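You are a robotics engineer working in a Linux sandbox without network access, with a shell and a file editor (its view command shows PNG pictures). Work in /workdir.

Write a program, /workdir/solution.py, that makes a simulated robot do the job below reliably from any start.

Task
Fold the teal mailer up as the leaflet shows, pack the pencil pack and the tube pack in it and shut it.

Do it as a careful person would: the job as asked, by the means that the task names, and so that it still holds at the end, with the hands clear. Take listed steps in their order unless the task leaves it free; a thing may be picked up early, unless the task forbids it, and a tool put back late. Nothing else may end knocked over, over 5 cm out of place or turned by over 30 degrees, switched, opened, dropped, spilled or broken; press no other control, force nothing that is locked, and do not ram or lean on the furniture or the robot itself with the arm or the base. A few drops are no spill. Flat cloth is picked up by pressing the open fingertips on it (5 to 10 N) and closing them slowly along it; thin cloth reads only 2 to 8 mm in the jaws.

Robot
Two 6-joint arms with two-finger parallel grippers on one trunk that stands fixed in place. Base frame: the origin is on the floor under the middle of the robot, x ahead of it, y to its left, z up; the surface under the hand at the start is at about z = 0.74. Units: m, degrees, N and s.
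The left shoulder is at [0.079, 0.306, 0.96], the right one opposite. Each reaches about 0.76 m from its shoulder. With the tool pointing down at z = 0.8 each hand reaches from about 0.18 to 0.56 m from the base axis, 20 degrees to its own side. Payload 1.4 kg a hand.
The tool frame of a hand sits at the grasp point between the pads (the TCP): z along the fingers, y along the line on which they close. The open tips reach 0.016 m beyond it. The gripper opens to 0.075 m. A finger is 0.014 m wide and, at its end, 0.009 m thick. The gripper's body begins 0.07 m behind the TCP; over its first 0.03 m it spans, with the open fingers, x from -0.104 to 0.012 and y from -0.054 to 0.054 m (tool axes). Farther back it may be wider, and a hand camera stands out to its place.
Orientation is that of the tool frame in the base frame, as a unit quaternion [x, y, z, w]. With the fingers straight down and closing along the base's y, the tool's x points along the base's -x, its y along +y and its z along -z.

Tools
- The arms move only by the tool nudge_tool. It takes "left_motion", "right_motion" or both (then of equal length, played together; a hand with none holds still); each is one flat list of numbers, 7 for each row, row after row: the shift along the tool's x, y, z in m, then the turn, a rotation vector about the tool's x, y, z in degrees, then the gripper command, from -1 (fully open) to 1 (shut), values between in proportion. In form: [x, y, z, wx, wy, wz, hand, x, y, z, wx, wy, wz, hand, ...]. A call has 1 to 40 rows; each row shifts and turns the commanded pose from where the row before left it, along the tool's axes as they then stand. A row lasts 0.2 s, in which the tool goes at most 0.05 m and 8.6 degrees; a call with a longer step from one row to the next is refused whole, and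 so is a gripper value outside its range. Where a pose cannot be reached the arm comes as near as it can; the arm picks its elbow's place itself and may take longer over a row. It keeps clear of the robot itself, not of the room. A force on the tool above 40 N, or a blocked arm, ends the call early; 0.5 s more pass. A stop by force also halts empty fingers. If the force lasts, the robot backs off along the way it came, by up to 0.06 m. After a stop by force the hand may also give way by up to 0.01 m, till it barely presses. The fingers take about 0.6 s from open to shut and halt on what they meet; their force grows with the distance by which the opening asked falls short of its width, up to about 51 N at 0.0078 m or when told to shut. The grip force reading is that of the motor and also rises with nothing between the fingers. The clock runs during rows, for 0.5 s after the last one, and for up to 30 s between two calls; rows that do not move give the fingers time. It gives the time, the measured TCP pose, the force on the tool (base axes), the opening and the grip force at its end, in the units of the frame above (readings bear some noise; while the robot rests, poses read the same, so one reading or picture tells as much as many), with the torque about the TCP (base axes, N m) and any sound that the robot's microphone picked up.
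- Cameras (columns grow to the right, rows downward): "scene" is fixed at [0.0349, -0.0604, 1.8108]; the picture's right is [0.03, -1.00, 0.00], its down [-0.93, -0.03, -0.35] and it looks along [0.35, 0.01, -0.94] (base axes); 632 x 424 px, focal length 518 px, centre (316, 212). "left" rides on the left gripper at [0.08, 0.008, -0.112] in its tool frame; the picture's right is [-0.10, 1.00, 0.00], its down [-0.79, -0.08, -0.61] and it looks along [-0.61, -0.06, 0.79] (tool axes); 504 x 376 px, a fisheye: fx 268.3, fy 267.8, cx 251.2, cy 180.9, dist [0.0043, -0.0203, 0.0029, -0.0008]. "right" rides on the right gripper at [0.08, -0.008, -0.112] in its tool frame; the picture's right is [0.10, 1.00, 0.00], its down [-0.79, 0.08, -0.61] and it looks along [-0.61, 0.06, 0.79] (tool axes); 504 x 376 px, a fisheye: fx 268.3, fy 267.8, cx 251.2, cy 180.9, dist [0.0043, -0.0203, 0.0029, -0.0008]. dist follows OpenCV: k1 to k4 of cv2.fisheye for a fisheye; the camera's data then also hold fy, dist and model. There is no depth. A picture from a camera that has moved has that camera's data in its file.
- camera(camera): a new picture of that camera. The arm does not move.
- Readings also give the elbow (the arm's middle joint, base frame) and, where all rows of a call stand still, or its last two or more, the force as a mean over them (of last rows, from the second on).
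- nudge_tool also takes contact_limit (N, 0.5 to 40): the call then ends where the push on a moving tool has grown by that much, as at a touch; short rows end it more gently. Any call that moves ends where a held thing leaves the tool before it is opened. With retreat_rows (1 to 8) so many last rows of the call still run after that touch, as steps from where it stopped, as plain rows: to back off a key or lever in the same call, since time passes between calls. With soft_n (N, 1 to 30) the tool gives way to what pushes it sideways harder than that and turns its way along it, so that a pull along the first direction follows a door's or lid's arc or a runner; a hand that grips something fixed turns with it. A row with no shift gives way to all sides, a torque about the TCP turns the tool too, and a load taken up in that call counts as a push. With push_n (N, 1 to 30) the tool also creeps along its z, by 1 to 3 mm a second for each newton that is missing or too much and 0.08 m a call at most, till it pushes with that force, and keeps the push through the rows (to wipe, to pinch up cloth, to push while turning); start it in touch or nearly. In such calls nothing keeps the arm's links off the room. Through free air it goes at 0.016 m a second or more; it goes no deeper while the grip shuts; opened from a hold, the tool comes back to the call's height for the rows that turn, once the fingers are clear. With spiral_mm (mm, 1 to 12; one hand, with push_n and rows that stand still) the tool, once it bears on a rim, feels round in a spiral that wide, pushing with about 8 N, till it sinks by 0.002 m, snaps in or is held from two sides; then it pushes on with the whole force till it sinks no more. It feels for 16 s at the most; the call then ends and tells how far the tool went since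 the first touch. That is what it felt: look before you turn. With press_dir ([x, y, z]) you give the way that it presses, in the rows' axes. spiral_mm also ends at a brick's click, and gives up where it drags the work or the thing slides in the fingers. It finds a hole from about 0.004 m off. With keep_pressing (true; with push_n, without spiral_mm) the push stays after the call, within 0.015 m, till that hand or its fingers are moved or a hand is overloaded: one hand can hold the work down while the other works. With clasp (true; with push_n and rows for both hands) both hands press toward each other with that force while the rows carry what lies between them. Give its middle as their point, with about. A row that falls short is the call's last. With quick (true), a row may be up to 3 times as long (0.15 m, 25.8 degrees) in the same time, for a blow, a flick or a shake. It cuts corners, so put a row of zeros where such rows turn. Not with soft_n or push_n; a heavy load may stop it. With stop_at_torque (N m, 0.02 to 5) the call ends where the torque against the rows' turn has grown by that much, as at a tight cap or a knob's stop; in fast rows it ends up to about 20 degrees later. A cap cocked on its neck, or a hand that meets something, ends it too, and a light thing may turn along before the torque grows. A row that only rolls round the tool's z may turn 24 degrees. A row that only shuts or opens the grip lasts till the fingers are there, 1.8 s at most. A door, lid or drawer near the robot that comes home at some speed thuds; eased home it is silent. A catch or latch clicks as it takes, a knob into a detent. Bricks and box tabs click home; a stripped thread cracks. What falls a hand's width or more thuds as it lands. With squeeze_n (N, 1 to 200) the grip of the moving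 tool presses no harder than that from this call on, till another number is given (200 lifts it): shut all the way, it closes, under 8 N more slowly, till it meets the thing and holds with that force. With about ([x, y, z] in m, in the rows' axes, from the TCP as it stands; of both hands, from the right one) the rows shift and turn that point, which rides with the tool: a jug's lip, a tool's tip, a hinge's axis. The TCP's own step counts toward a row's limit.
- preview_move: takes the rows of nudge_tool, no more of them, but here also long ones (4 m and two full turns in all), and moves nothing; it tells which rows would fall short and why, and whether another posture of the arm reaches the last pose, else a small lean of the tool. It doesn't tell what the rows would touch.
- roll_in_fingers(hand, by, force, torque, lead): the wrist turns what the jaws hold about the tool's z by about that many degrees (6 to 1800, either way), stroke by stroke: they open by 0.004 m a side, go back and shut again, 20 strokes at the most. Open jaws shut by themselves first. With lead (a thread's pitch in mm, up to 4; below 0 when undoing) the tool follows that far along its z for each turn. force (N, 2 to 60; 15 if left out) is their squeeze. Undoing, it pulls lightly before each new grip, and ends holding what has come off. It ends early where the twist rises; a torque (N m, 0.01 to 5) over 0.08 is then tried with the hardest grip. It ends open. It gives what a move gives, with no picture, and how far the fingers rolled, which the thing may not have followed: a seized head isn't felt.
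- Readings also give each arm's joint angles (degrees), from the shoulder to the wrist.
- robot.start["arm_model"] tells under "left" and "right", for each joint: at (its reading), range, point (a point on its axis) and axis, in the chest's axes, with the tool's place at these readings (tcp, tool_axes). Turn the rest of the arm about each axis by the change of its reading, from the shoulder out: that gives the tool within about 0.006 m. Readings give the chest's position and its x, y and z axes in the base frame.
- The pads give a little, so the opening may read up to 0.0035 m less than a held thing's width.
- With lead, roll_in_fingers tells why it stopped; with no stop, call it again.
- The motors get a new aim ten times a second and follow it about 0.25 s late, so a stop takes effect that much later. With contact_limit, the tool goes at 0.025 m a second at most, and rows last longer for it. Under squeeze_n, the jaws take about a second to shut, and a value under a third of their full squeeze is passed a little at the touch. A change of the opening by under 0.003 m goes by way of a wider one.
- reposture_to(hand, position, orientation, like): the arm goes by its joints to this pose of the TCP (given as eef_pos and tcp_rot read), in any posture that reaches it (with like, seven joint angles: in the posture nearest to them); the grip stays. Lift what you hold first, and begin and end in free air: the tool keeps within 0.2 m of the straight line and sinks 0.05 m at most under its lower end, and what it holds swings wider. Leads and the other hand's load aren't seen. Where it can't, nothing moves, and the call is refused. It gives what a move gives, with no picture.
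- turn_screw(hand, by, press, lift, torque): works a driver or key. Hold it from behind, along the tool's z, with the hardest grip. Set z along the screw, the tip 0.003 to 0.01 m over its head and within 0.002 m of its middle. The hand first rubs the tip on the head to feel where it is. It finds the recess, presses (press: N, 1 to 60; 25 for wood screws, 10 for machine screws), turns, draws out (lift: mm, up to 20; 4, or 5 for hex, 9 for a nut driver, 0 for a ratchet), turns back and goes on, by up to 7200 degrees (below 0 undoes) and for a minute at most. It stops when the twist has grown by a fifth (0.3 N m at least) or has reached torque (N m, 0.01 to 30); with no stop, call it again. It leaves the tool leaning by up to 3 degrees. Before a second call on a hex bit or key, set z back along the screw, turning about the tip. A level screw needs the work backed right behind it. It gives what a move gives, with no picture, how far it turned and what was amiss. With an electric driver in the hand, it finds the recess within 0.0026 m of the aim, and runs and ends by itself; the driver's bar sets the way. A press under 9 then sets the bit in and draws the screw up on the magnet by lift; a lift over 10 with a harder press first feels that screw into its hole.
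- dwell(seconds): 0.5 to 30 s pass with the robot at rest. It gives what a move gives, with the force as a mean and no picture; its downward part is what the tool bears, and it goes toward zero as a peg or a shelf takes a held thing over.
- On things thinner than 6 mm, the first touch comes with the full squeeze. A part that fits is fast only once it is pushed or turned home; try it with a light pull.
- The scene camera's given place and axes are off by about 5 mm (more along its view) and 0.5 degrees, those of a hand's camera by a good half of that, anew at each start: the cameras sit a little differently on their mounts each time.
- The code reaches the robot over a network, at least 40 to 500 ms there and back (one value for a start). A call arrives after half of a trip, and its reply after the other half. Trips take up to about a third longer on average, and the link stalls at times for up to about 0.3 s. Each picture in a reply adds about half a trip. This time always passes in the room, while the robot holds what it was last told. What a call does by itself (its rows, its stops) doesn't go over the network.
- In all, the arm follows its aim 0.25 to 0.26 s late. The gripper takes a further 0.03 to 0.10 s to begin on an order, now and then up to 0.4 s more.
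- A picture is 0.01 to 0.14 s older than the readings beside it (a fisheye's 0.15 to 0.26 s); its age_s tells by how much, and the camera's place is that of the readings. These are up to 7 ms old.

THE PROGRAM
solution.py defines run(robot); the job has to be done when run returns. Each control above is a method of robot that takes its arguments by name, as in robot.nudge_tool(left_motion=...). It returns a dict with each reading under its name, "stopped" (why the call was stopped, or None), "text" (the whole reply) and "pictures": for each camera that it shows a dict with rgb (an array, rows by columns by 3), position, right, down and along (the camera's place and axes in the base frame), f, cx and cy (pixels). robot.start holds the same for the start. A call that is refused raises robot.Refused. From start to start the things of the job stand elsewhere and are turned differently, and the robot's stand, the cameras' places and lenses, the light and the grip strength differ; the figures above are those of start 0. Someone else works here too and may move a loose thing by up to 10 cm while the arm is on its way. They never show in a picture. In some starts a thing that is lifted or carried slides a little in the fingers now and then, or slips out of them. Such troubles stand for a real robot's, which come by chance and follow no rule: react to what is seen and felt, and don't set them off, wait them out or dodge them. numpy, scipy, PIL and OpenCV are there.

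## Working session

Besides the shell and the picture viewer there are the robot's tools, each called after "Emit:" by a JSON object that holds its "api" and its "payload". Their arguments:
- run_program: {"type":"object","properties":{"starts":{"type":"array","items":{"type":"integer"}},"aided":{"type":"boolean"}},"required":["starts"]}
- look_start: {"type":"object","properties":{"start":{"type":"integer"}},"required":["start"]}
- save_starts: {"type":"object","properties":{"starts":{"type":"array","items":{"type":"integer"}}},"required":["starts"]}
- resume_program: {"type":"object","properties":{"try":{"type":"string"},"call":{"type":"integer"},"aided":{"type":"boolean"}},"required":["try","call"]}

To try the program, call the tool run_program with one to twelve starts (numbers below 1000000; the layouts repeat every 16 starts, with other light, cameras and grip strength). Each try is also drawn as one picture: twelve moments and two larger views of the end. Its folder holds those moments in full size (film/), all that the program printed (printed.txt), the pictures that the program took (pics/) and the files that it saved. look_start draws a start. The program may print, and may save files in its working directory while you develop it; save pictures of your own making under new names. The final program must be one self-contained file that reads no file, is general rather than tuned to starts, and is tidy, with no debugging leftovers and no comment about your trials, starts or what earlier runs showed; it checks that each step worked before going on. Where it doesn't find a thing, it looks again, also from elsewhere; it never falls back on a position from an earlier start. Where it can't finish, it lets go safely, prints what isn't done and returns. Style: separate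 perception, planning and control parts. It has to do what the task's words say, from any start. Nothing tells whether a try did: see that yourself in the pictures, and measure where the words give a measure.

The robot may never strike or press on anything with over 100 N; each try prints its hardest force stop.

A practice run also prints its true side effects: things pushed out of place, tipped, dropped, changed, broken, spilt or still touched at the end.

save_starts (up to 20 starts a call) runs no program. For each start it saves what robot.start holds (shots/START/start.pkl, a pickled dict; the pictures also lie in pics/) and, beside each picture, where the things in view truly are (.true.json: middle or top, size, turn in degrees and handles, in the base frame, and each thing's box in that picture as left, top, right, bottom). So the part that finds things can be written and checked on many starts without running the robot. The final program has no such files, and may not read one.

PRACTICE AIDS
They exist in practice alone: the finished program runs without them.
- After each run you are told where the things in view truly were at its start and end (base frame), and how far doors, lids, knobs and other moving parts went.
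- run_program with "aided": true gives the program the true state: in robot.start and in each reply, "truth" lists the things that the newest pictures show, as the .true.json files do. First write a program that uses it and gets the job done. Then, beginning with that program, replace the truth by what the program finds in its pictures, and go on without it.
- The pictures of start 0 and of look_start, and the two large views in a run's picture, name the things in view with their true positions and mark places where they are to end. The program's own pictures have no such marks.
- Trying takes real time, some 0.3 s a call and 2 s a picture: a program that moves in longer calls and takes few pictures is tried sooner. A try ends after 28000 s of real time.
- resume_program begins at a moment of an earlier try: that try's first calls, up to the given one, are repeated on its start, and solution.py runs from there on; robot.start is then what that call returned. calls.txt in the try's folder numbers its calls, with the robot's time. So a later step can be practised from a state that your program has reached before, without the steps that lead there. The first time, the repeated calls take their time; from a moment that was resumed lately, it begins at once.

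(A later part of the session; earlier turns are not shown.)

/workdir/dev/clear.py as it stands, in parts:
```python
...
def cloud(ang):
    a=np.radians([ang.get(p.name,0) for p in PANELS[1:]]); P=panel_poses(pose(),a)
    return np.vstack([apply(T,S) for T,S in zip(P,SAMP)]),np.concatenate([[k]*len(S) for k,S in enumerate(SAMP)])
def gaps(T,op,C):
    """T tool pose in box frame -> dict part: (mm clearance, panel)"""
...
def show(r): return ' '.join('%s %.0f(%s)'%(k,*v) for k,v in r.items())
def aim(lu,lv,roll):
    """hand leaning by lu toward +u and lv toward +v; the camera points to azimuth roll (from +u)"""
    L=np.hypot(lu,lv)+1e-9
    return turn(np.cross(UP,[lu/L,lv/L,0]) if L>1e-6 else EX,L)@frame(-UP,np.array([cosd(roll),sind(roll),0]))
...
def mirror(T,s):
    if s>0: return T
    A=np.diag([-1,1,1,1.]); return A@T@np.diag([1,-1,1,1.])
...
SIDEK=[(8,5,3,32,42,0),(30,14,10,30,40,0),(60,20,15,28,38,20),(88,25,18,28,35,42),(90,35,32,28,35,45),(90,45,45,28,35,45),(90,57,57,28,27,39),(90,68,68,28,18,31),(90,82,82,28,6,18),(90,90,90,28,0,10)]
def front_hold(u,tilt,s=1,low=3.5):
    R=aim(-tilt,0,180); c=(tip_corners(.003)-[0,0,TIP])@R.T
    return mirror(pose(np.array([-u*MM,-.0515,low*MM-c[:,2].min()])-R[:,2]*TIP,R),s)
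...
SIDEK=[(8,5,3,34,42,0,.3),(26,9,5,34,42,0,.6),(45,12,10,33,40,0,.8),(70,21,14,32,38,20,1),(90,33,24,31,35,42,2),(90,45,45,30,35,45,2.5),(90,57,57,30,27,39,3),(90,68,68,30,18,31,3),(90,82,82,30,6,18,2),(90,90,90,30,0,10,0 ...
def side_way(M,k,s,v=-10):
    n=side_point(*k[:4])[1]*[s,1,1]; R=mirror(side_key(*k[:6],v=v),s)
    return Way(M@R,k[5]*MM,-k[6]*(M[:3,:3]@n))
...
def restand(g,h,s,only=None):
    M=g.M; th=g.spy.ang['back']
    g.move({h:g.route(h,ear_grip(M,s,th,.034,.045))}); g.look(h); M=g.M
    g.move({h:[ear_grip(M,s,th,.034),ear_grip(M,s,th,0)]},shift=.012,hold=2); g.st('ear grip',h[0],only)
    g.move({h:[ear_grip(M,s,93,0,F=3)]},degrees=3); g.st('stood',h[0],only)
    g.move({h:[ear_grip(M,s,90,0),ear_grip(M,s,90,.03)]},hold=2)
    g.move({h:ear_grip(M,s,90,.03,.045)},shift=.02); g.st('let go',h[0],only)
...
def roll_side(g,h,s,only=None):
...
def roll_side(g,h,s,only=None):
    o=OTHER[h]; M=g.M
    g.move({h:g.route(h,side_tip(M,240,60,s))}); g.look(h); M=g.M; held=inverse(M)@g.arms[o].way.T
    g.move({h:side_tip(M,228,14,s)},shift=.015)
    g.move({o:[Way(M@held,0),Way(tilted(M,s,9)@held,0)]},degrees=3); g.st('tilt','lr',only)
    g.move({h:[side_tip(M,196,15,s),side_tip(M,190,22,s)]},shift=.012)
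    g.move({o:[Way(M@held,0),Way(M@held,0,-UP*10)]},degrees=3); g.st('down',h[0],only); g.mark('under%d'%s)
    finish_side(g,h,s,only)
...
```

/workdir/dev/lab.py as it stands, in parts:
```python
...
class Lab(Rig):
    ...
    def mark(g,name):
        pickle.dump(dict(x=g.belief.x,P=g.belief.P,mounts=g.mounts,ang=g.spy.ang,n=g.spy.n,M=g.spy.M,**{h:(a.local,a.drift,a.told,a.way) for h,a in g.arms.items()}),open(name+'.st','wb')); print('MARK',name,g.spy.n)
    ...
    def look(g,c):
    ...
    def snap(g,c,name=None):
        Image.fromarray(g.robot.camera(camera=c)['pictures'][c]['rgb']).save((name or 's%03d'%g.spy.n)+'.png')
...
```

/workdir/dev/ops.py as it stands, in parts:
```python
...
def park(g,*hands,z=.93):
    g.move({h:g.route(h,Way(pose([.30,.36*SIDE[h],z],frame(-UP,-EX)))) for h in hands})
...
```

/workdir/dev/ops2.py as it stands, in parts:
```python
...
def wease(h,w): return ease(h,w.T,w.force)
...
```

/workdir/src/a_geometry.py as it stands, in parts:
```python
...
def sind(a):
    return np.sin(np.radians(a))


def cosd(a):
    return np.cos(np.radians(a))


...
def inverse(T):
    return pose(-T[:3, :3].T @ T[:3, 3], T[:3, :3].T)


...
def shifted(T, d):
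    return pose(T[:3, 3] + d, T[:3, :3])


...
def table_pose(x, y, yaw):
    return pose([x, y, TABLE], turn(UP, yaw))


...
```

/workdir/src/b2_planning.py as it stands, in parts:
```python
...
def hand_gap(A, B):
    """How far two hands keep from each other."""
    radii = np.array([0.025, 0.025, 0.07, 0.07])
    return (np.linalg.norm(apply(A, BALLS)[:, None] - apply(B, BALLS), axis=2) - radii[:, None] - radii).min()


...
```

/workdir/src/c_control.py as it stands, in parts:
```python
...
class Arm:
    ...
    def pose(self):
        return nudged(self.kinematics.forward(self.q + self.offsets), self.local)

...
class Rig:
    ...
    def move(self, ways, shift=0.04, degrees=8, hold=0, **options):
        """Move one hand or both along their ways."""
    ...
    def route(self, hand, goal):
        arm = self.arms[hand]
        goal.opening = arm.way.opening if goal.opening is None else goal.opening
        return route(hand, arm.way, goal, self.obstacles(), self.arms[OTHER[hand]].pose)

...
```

```bash
cd /workdir; cat >> dev/clear.py <<'EOF'
# u, v, w of the tip; lean out, lean to lid, roll; ear angle to push at (None: no push)
EARK={'back':[(160,104,60,55,0,-86,None),(140,104,27,60,4,-84,None),(103,102,24,61,4,-82,None),(105,72,24,60,2,-86,-20),(116,49,23,55,0,-90,20),(109,30,22,50,-14,-100,60),(89,19,21,44,-24,-114,100),(70,23,21,44,-28,-124,135),(59,31,21,42,-28,-136,162)],
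 'front':[(126,-85,70,35,-16,-134,None),(117,-78,20,35,-14,-134,None),(119,-50,20,35,-14,-136,20),(109,-29,20,35,-12,-144,60),(89,-19,20,33,-5,-152,100),(69,-23,19,35,3,-154,135),(58,-32,19,35,10,-154,162)]}
def ear_way3(M,k,s,sv,push=1.):
    R=aim(*k[3:6]); F=np.zeros(3)
    if k[6] is not None:
        al=k[6]; F=push*(.4*max(al,0)+12)/27*(.45*np.array([s*cosd(al),-sv*sind(al),0])-[s*sind(al),sv*cosd(al),0])
    return Way(M@mirror(pose(np.array(k[:3])*MM-R[:,2]*TIP,R),s),0,M[:3,:3]@F)
def ear_stroke3(g,h,wall,s,only=None):
    K=EARK[wall]; M=g.M; sv=1 if wall=='back' else -1; n=3 if wall=='back' else 2
    g.move({h:g.route(h,ear_way3(M,K[0],s,sv))}); g.look(h); M=g.M
    g.move({h:[ear_way3(M,k,s,sv) for k in K[1:n]]},shift=.015); g.st('at',h[0],only)
    g.move({h:[ear_way3(M,k,s,sv) for k in K[n:-4]]},shift=.012); g.st('hooked',h[0],only)
    g.move({h:[ear_way3(M,k,s,sv) for k in K[-4:]]},shift=.010); g.st('end',h[0],only)
    out=(125,sv*10,76,*K[-4][3:6],None)
    g.move({h:[ear_way3(M,k,s,sv,0) for k in (K[-2],K[-3],(112,sv*24,24,*K[-4][3:]),out)]},shift=.015); g.st('off',h[0],only)
EOF
python3 - <<'EOF'
import sys; sys.path.insert(0,'/workdir/dev')
from clear import *
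M=table_pose(.404,.003,-92); H=M@front_hold(58,25,-1)
for k in EARK['back']+[(112,24,24,50,-14,-100,80),(125,10,76,50,-14,-100,80)]:
    w=ear_way3(M,k,-1,1); T=inverse(M)@w.T
    C=cloud({'front':90,'back':84,'lid':-44,'front ear-':90,'back ear-':-42 if k[6] is None else k[6]})
    m=(C[1]!=INDEX['back ear-']); o=~m
    print(k,'ease %.0f hg %.0f'%(wease('left',w),hand_gap(w.T,H)*1e3),show(gaps(T,0,(C[0][m],C[1][m]))),'own %.0f'%gaps(T,0,(C[0][o],C[1][o]))['tip'][0])
EOF
cat > solution.py <<'EOF'
import sys; sys.path.insert(0,'/workdir/dev')
from clear import *
def job(g):
    s=-1; h,o='left','right'; only=('ear-','outer-','top-','inner-','back')
    for wall in ('front','back'): ear_stroke3(g,h,wall,s,('ear-','back','lid'))
    g.mark('folded'); restand(g,h,s,only); g.mark('ears')
    roll_side(g,h,s,only); g.mark('side')
def run(robot): lab(robot,job,'/workdir/runs/050_start11/canon.st')
EOF
```

```text
(160, 104, 60, 55, 0, -86, None) ease 25 hg 184 tip 33(wing-) finger 40(wing-) body 65(table) cam 99(table) own 45
(140, 104, 27, 60, 4, -84, None) ease 16 hg 178 tip 20(table) finger 25(table) body 23(table) cam 59(table) own 13
(103, 102, 24, 61, 4, -82, None) ease 25 hg 151 tip 17(table) finger 21(table) body 18(table) cam 35(inner-) own 8
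(105, 72, 24, 60, 2, -86, -20) ease 28 hg 135 tip 11(outer-) finger 16(outer-) body 17(inner-) cam 40(inner-) own -5
(116, 49, 23, 55, 0, -90, 20) ease 33 hg 132 tip 10(outer-) finger 16(outer-) body 20(inner-) cam 48(inner-) own -3
(109, 30, 22, 50, -14, -100, 60) ease 39 hg 118 tip 8(outer-) finger 15(outer-) body 21(inner-) cam 47(inner-) own 3
(89, 19, 21, 44, -24, -114, 100) ease 49 hg 98 tip 8(outer-) finger 14(outer-) body 22(inner-) cam 51(inner-) own 4
(70, 23, 21, 44, -28, -124, 135) ease 46 hg 85 tip 8(front ear-) finger 8(front ear-) body 19(inner-) cam 47(front) own 5
(59, 31, 21, 42, -28, -136, 162) ease 46 hg 57 tip 8(floor) finger 4(front ear-) body 10(inner-) cam 36(front) own 6
(112, 24, 24, 50, -14, -100, 80) ease 39 hg 117 tip 10(outer-) finger 18(outer-) body 23(inner-) cam 49(inner-) own 8
(125, 10, 76, 50, -14, -100, 80) ease 38 hg 107 tip 35(front ear-) finger 40(front ear-) body 58(inner-) cam 86(inner-) own 41
```

Emit:
{"api": "resume_program", "payload": {"try": "050_start11", "call": 77, "aided": true}}

```text
start 11: the program ran to its end; ended at 231 s after 29 calls; force stops 0; side effects: mailer front is still touched; mailer right front ear is still touched; picture: runs/058_start11/film.png
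truly, at the start (base frame, m): teal mailer middle [0.42, -0.096, 0.741], turned -115.0 degrees; pencil pack middle [0.562, 0.269, 0.748], turned -137.0 degrees; teal mailer inside top [0.424, -0.098, 0.743], turned -115.0 degrees; tube pack middle [0.618, -0.369, 0.748], turned 166.0 degrees; teal mailer right inner wall middle [0.343, -0.26, 0.741], turned to -0.0 degrees (shut 90.0, open 0.0); teal mailer right wall top middle [0.356, -0.232, 0.741], turned to -0.0 degrees (shut 90.0, open 0.0); teal mailer right outer wall middle [0.37, -0.202, 0.741], turned to -0.0 degrees (shut 90.0, open 0.0); teal mailer right back ear middle [0.446, -0.227, 0.741], turned to 0.0 degrees (shut 90.0, open 0.0); teal mailer right front ear middle [0.303, -0.159, 0.741], turned to -0.0 degrees (shut 90.0, open 0.0); teal mailer right lid wing middle [0.523, -0.253, 0.741], turned to 0.0 degrees (shut 90.0, open 0.0)
truly, at the end (base frame, m): teal mailer middle [0.404, 0.004, 0.741], turned -91.0 degrees; pencil pack middle [0.562, 0.269, 0.748], turned -137.0 degrees; teal mailer inside top [0.408, 0.003, 0.743], turned -91.0 degrees; tube pack middle [0.618, -0.369, 0.748], turned 166.0 degrees; teal mailer left outer wall middle [0.406, 0.092, 0.771], turned to 89.6 degrees (shut 90.0, open 0.0); teal mailer left inner wall middle [0.406, 0.085, 0.772], turned to 98.2 degrees (shut 90.0, open 0.0); teal mailer left front ear middle [0.377, 0.089, 0.769], turned to 89.4 degrees (shut 90.0, open 0.0); teal mailer left wall top middle [0.406, 0.089, 0.8], turned to 81.0 degrees (shut 90.0, open 0.0); teal mailer left back ear middle [0.437, 0.088, 0.771], turned to 89.4 degrees (shut 90.0, open 0.0); teal mailer right front ear middle [0.35, -0.103, 0.769], turned to -0.4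 degrees (shut 90.0, open 0.0); teal mailer front wall middle [0.352, 0.005, 0.77], turned to 89.6 degrees (shut 90.0, open 0.0); teal mailer right outer wall middle [0.402, -0.114, 0.742], turned to 0.9 degrees (shut 90.0, open 0.0); teal mailer right wall top middle [0.401, -0.146, 0.743], turned to 1.3 degrees (shut 90.0, open 0.0); teal mailer back wall middle [0.458, 0.002, 0.771], turned to 86.0 degrees (shut 90.0, open 0.0); teal mailer left lid wing middle [0.5, 0.099, 0.832], turned to 0.2 degrees (shut 90.0, open 0.0); teal mailer right back ear middle [0.47, -0.099, 0.768], turned to -42.5 degrees (shut 90.0, open 0.0)
truly, parts that move: teal mailer right inner wall turns from 90 (shut) to 0 (open) degrees: -0 at the start, -0 to 0.4 on the way, 0.4 at the end; teal mailer right wall top turns from 90 (shut) to 0 (open) degrees: -0 at the start, -0 to 5 on the way, 1.3 at the end; teal mailer right outer wall turns from 90 (shut) to 0 (open) degrees: -0 at the start, -0 to 2.9 on the way, 0.9 at the end; teal mailer right back ear turns from 90 (shut) to 0 (open) degrees: 0 at the start, -42.6 to 0 on the way, -42.5 at the end; teal mailer right front ear turns from 90 (shut) to 0 (open) degrees: -0 at the start, -1.8 to -0 on the way, -0.4 at the end; teal mailer right lid wing turns from 90 (shut) to 0 (open) degrees: 0 at the start, 0 to 1.1 on the way, 1.1 at the end; teal mailer front wall turns from 90 (shut) to 0 (open) degrees: 89.6 at the start, 89.3 to 89.8 on the way, 89.6 at the end; teal mailer back wall turns from 90 (shut) to 0 (open) degrees: 82.2 at the start, 80.3 to 92.8 on the way, 86 at the end
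ear-=171 lid=-45* |L[-56 -39 19] e[2 -5 -0] F[-2 0 -0] w0 g34
83 off t178 [402 5 -91] back=82 back ear+=-42 back ear-=-42 front ear-=88 lid=-45* |L[-126 -14 75] e[-1 -1 -1] F[0 -2 0] w0 g34
   look left 244 0.86 local [2 -4 2] [ 0.4 -0.   0. ]
86 at t188 [402 5 -91] back=82 back ear+=-42 back ear-=-42 front ear-=88* lid=-45* |L[-104 101 22] e[-1 -1 -2] F[-2 4 -0] w0 g34
87 hooked t189 [402 5 -91] back=87 back ear+=-42 back ear-=23 front ear-=88 lid=-45* |L[-116 48 22] e[-0 -1 -1] F[0 4 -2] w0 g34
88 end t192 [402 4 -91] back=80 back ear+=-42* back ear-=161 front ear-=88 lid=-45 |L[-62 40 26] e[-2 9 5] F[-3 -2 1] w0 g34
89 off t195 [402 4 -91] back=80 back ear+=-43 back ear-=83 front ear-=88 lid=-45* |L[-127 10 75] e[-1 0 -1] F[1 3 -1] w0 g33
MARK folded 89
   look left 141 0.87 local [1 -0 -1] [ 0.  -0.  -0.1]
92 ear grip t202 [402 4 -91] back=80 back ear+=-43* back ear-=89 front ear-=88 inner-=0 outer-=0 top-=0 |L[-85 33 44] e[0 -1 -1] F[-0 0 2] w2 g51
93 stood t204 [402 4 -91] back=93 back ear+=-43* back ear-=89 front ear-=88 inner-=0 outer-=0 top-=0 |L[-83 24 41] e[2 -1 1] F[1 4 2] w2 g51
95 let go t206 [402 4 -91] back=89 back ear+=-42 back ear-=83 front ear-=88 inner-=0* outer-=0 top-=0 |L[-87 28 85] e[-2 0 -2] F[1 2 -1] w30 g0
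MARK ears 95
   look left 327 0.92 local [1 -6 1] [ 0. -0. -0.]
99 tilt t214 [403 3 -91]tilt8 back=89 back ear+=-42 back ear-=83* front ear-=88 inner-=0 outer-=0 top-=0 |L[-230 -12 13] e[-1 -0 -1] F[-0 -0 1] w0 g39 |R[58 -50 17] e[0 2 6] F[-1 1 3] w2 g51
101 down t218 [404 3 -91] back=88 back ear+=-42 back ear-=83 front ear-=88 inner-=6 outer-=13 top-=7 |L[-193 -15 20] e[-2 -3 -2] F[-0 1 -2] w0 g39
MARK under-1 101
102 over t222 [404 3 -91] back=86 back ear+=-42 back ear-=90 front ear-=90 inner-=11 outer-=90 top-=83 |L[-71 -10 49] e[-0 -0 -0] F[0 -2 3] w50 g0
103 side t225 [404 3 -91] back=86 back ear+=-42 back ear-=90 front ear-=89 inner-=62 outer-=89 top-=98 |L[-79 -11 28] e[1 -1 2] F[-0 -1 1] w34 g0
104 shut t227 [404 3 -91] back=86 back ear+=-42 back ear-=92 front ear-=93 inner-=103 outer-=90 top-=70 |L[-78 -9 27] e[9 1 7] F[-1 0 7] w16 g12
MARK rolled-1 104
   EXTRA {'heard': 'click'}
105 upright t229 [404 3 -91] back=86 back ear+=-42 back ear-=89 front ear-=90 inner-=99 outer-=90 top-=81 |L[-79 -8 25] e[6 2 7] F[3 1 5] w10 g8
106 open t230 [404 4 -91] back=86 back ear+=-42 back ear-=89 front ear-=89 inner-=98 outer-=90 top-=81 |L[-80 -10 24] e[3 0 5] F[0 -0 0] w28 g0 |R[58 -52 6] e[1 1 -1] F[1 -1 12] w2 g51
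MARK side 106
```

```bash
cd /workdir
cat >> dev/clear.py <<'EOF'
def wall_hold(M,s,op=0.,N=0,up=0): 
    w=side_way(M,SIDEK[-1],s); return Way(shifted(w.T,UP*up),op,-UP*N)
EOF
cat > solution.py <<'EOF'
import sys; sys.path.insert(0,'/workdir/dev')
from clear import *
def job(g):
    s=1; h,o='right','left'; only=('ear+','outer+','top+','inner+','back','front'); M=g.M
    g.move({o:Way(g.arms[o].pose,0)},hold=3); g.move({o:Way(g.arms[o].pose,0,-UP*10)})
    T=g.arms[h].pose; g.move({h:[Way(T,0),Way(T,.03)]},hold=2); g.move({h:Way(shifted(T,-T[:3,2]*.08))},shift=.02); g.st('swapped','lr',only); g.mark('swapped')
    for wall in ('front','back'): ear_stroke3(g,h,wall,s,('ear+','back','front'))
    g.mark('ears')
    roll_side(g,h,s,only[:-2]); g.mark('side')
    g.move({o:[Way(g.arms[o].pose,0),Way(g.arms[o].pose,.028)]},hold=2)
    g.move({k:Way(shifted(g.arms[k].pose,UP*.07)) for k in HANDS},shift=.015); park(g,'left','right'); g.snap('scene'); g.st('free',''); g.mark('tray')
def run(robot): lab(robot,job,'/workdir/runs/058_start11/side.st')
EOF
```

```text
(no output)
```

Emit:
{"api": "resume_program", "payload": {"try": "058_start11", "call": 106, "aided": true}}

```text
start 11: the program ran to its end; ended at 300 s after 31 calls; force stops 0; side effects: none; picture: runs/059_start11/film.png
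truly, at the start (base frame, m): teal mailer middle [0.42, -0.096, 0.741], turned -115.0 degrees; pencil pack middle [0.562, 0.269, 0.748], turned -137.0 degrees; teal mailer inside top [0.424, -0.098, 0.743], turned -115.0 degrees; tube pack middle [0.618, -0.369, 0.748], turned 166.0 degrees; teal mailer right inner wall middle [0.343, -0.26, 0.741], turned to -0.0 degrees (shut 90.0, open 0.0); teal mailer right wall top middle [0.356, -0.232, 0.741], turned to -0.0 degrees (shut 90.0, open 0.0); teal mailer right outer wall middle [0.37, -0.202, 0.741], turned to -0.0 degrees (shut 90.0, open 0.0); teal mailer right back ear middle [0.446, -0.227, 0.741], turned to 0.0 degrees (shut 90.0, open 0.0); teal mailer right front ear middle [0.303, -0.159, 0.741], turned to -0.0 degrees (shut 90.0, open 0.0); teal mailer right lid wing middle [0.523, -0.253, 0.741], turned to 0.0 degrees (shut 90.0, open 0.0)
truly, at the end (base frame, m): teal mailer middle [0.36, -0.003, 0.78], turned -88.0 degrees; pencil pack middle [0.562, 0.269, 0.748], turned -137.0 degrees; teal mailer inside top [0.363, -0.003, 0.778], turned -88.0 degrees; tube pack middle [0.618, -0.369, 0.748], turned 166.0 degrees; teal mailer left wall top middle [0.391, 0.124, 0.811], turned to 40.9 degrees (shut 90.0, open 0.0); teal mailer right wall top middle [0.401, -0.126, 0.812], turned to 43.2 degrees (shut 90.0, open 0.0); teal mailer right outer wall middle [0.381, -0.109, 0.795], turned to 51.2 degrees (shut 90.0, open 0.0); teal mailer right front ear middle [0.364, -0.089, 0.827], turned to 86.0 degrees (shut 90.0, open 0.0); teal mailer left outer wall middle [0.372, 0.104, 0.795], turned to 50.3 degrees (shut 90.0, open 0.0); teal mailer left front ear middle [0.357, 0.083, 0.827], turned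 to 86.0 degrees (shut 90.0, open 0.0); teal mailer left inner wall middle [0.403, 0.098, 0.82], turned to 66.7 degrees (shut 90.0, open 0.0); teal mailer right inner wall middle [0.411, -0.099, 0.821], turned to 63.0 degrees (shut 90.0, open 0.0); teal mailer left back ear middle [0.402, 0.088, 0.774], turned to 78.5 degrees (shut 90.0, open 0.0); teal mailer left lid wing middle [0.487, 0.1, 0.758], turned to 0.2 degrees (shut 90.0, open 0.0); teal mailer front wall middle [0.344, -0.004, 0.841], turned to 78.9 degrees (shut 90.0, open 0.0); teal mailer right lid wing middle [0.495, -0.096, 0.758], turned to 1.0 degrees (shut 90.0, open 0.0)
truly, parts that move: teal mailer right inner wall turns from 90 (shut) to 0 (open) degrees: -0 at the start, -0 to 114.7 on the way, 63 at the end; teal mailer right wall top turns from 90 (shut) to 0 (open) degrees: -0 at the start, -0 to 79.5 on the way, 43.2 at the end; teal mailer right outer wall turns from 90 (shut) to 0 (open) degrees: -0 at the start, -0 to 90.4 on the way, 51.2 at the end; teal mailer right back ear turns from 90 (shut) to 0 (open) degrees: 0 at the start, -42.4 to 156.3 on the way, 80.3 at the end; teal mailer right front ear turns from 90 (shut) to 0 (open) degrees: -0 at the start, -1.8 to 171.1 on the way, 86 at the end; teal mailer right lid wing turns from 90 (shut) to 0 (open) degrees: 0 at the start, 0 to 1.1 on the way, 1 at the end; teal mailer front wall turns from 90 (shut) to 0 (open) degrees: 89.6 at the start, 78.9 to 92.7 on the way, 78.9 at the end; teal mailer back wall turns from 90 (shut) to 0 (open) degrees: 82.2 at the start, 77.7 to 92.7 on the way, 81.8 at the end
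92 local [-1 3 -0] [-0.2 -0.1  0.1]
113 at t245 [407 4 -91] back=81 back ear+=-42* back ear-=90 front=89 front ear+=-0 front ear-=90 |R[115 -78 18] e[-2 0 -2] F[0 -1 2] w0 g39
114 hooked t247 [407 4 -91] back=81 back ear+=-42* back ear-=90 front=89 front ear+=18 front ear-=90 |R[119 -51 18] e[0 -1 -2] F[1 -0 2] w0 g40
115 end t249 [408 5 -90] back=81 back ear+=-42 back ear-=90 front=89 front ear+=171 front ear-=90 |R[56 -41 19] e[-3 -7 -0] F[1 -2 0] w0 g40
116 off t252 [407 4 -90] back=81 back ear+=-42 back ear-=90 front=89 front ear+=88 front ear-=90 |R[124 -11 76] e[-1 1 0] F[-0 -1 -2] w0 g40
   look right 195 0.90 local [-1 1 1] [-0.2  0.   0. ]
119 at t261 [407 5 -91] back=81 back ear+=-42 back ear-=90 front=89 front ear+=88* front ear-=90 |R[102 99 19] e[-1 -3 -5] F[1 1 -2] w0 g40
120 hooked t263 [406 5 -91] back=81* back ear+=26 back ear-=90 front=89 front ear+=88 front ear-=90 |R[115 51 22] e[-1 1 -1] F[0 3 -1] w0 g39
121 end t266 [407 5 -90] back=81 back ear+=156 back ear-=90 front=89 front ear+=88 front ear-=90 |R[59 36 24] e[-1 6 3] F[3 -3 1] w0 g39
122 off t268 [407 5 -90] back=81* back ear+=80 back ear-=90 front=89 front ear+=88 front ear-=90 |R[125 10 76] e[-0 2 -0] F[-1 1 -2] w0 g40
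MARK ears 122
   look right 285 0.88 local [-1 3 1] [ 0.  -0.3  0.1]
126 tilt t275 [405 6 -91]tilt9 back ear+=80* front ear+=88* inner+=0 outer+=0 top+=1 |L[-79 -9 21] e[-2 -1 -1] F[2 2 0] w8 g51 |R[228 -5 13] e[-1 -1 -1] F[-1 -1 1] w0 g39
128 down t279 [406 1 -91]tilt2 back ear+=80 front ear+=88 inner+=7 outer+=16 top+=8 |R[187 -7 20] e[1 -1 -2] F[1 1 -2] w0 g39
MARK under1 128
129 over t283 [407 1 -91]tilt1 back ear+=90 front ear+=90 inner+=23 outer+=90 top+=75 |R[73 -11 50] e[2 -0 1] F[2 -1 4] w50 g0
130 side t286 [407 1 -91]tilt1 back ear+=89 front ear+=89 inner+=87 outer+=89 top+=80 |R[83 -11 25] e[3 -0 -1] F[-1 -2 1] w33 g1
131 shut t288 [407 2 -91]tilt1 back ear+=90 front ear+=90 inner+=114 outer+=90 top+=66 |R[85 -8 24] e[-4 3 4] F[1 -1 2] w12 g20
MARK rolled1 131
132 upright t290 [407 2 -91] back ear+=90 front ear+=90 inner+=115 outer+=90 top+=65 |R[83 -9 20] e[-3 2 2] F[-2 0 3] w9 g6
133 open t292 [407 2 -91]tilt1 back ear+=89 front ear+=89 inner+=102 outer+=89 top+=64 |L[-78 -12 18] e[0 -2 -3] F[0 1 10] w8 g51 |R[81 -9 20] e[-4 2 2] F[-1 0 1] w28 g0
MARK side 133
137 free t300 [360 -3 -88]tilt49 back=82* back ear+=80 back ear-=78 front=79 front ear+=86 front ear-=86 inner+=63 inner-=67 lid=-46* outer+=51 outer-=50 top+=43 top-=41 tuck=11*
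MARK tray 137
```

```bash
cd /workdir; head -4 runs/059_start11/printed.txt | cut -c1-260; python3 - <<'EOF'
import pickle
d=pickle.load(open('/workdir/runs/059_start11/log.pkl','rb'))
for l in d['log']: print(l['n'],l['cam'],{k:v for k,v in l['ang'].items() if k in('top-','inner-','outer-','back')},[k for k in('top-','inner-') if k in l['fresh']])
EOF
```

```text
110 swapped t237 [408 4 -91] back=81 back ear+=-42* back ear-=90 front=89 front ear+=-0 front ear-=90 inner+=0 outer+=0 top+=1 |L[-76 -13 19] e[-1 -1 -2] F[1 3 10] w8 g51 |R[90 -52 80] e[-1 3 1] F[0 1 -1] w30 g0
MARK swapped 110
   look right 189 0.92 local [-1 3 -0] [-0.2 -0.1  0.1]
113 at t245 [407 4 -91] back=81 back ear+=-42* back ear-=90 front=89 front ear+=-0 front ear-=90 |R[115 -78 18] e[-2 0 -2] F[0 -1 2] w0 g39
112 right {'outer-': 90.0, 'inner-': 111.9, 'top-': 68.1, 'back': 81.3} ['top-', 'inner-']
118 right {'outer-': 90.1, 'inner-': 112.2, 'top-': 67.8, 'back': 81.3} ['top-', 'inner-']
124 right {'outer-': 90.1, 'inner-': 112.4, 'top-': 67.5, 'back': 81.2} ['top-', 'inner-']
137 scene {'outer-': 50.3, 'inner-': 66.7, 'top-': 40.9, 'back': 81.8} ['top-', 'inner-']
```

View /workdir/runs/059_start11/film.png

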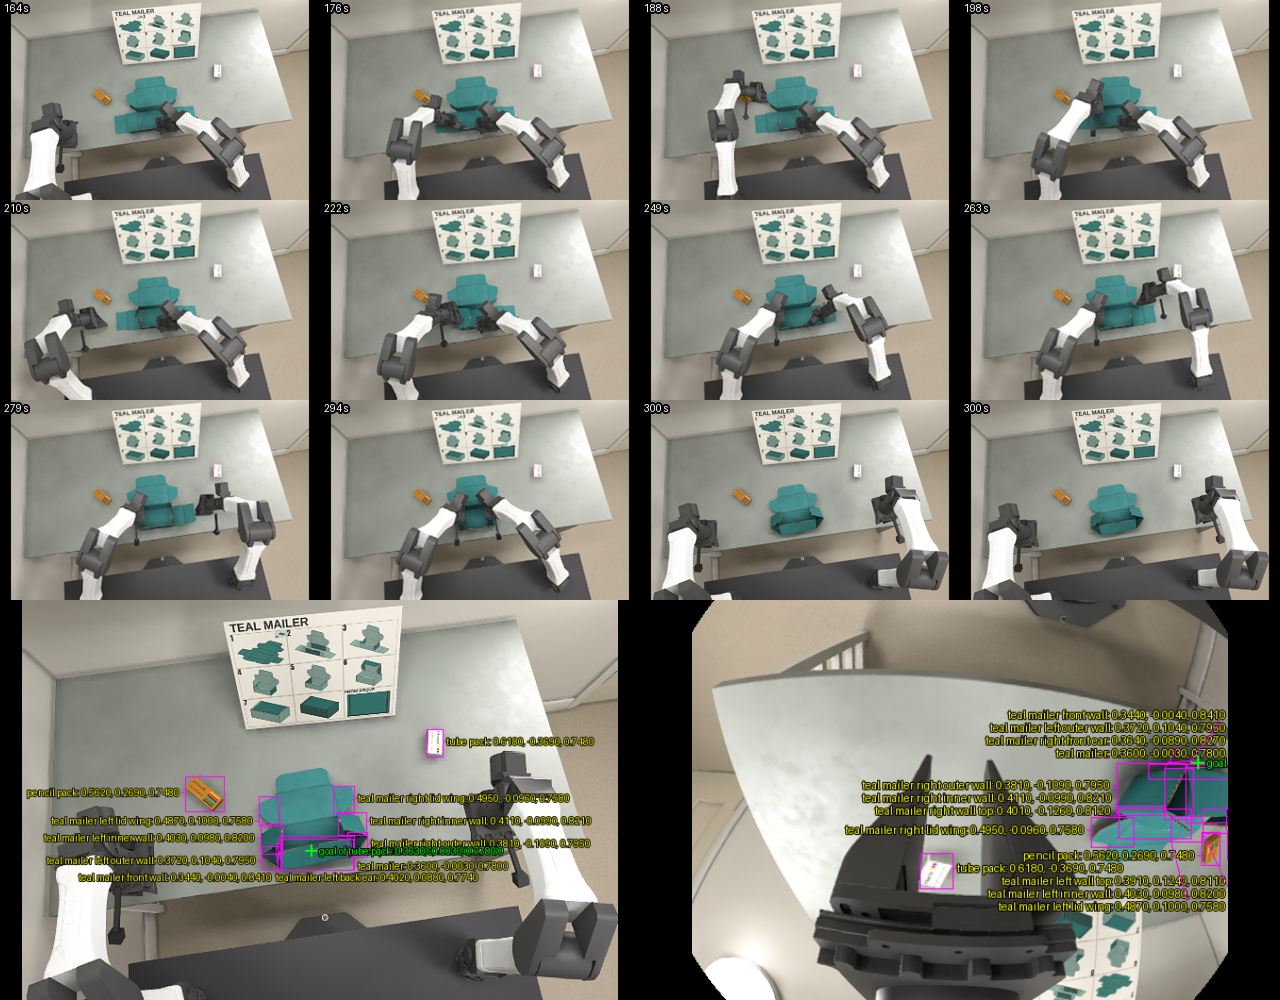

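```bash
cd /workdir; ls; wc -l src/*.py dev/*.py
```

```text
dev
pics
runs
shots
solution.py
src
start0
tmp
   240 src/a_geometry.py
   165 src/b2_planning.py
   343 src/b_perception.py
   123 src/c_control.py
    37 dev/armfit.py
    33 dev/cam.py
   161 dev/clear.py
    26 dev/feas.py
    35 dev/flatfit.py
    10 dev/flex.py
    53 dev/kin.py
    20 dev/kin0.py
    73 dev/lab.py
    13 dev/mont.py
    55 dev/mountfit.py
   105 dev/ops.py
    82 dev/ops2.py
    24 dev/ortho.py
    80 dev/rig.py
    35 dev/rig2.py
   143 dev/rig3.py
    21 dev/viz.py
  1877 total
```

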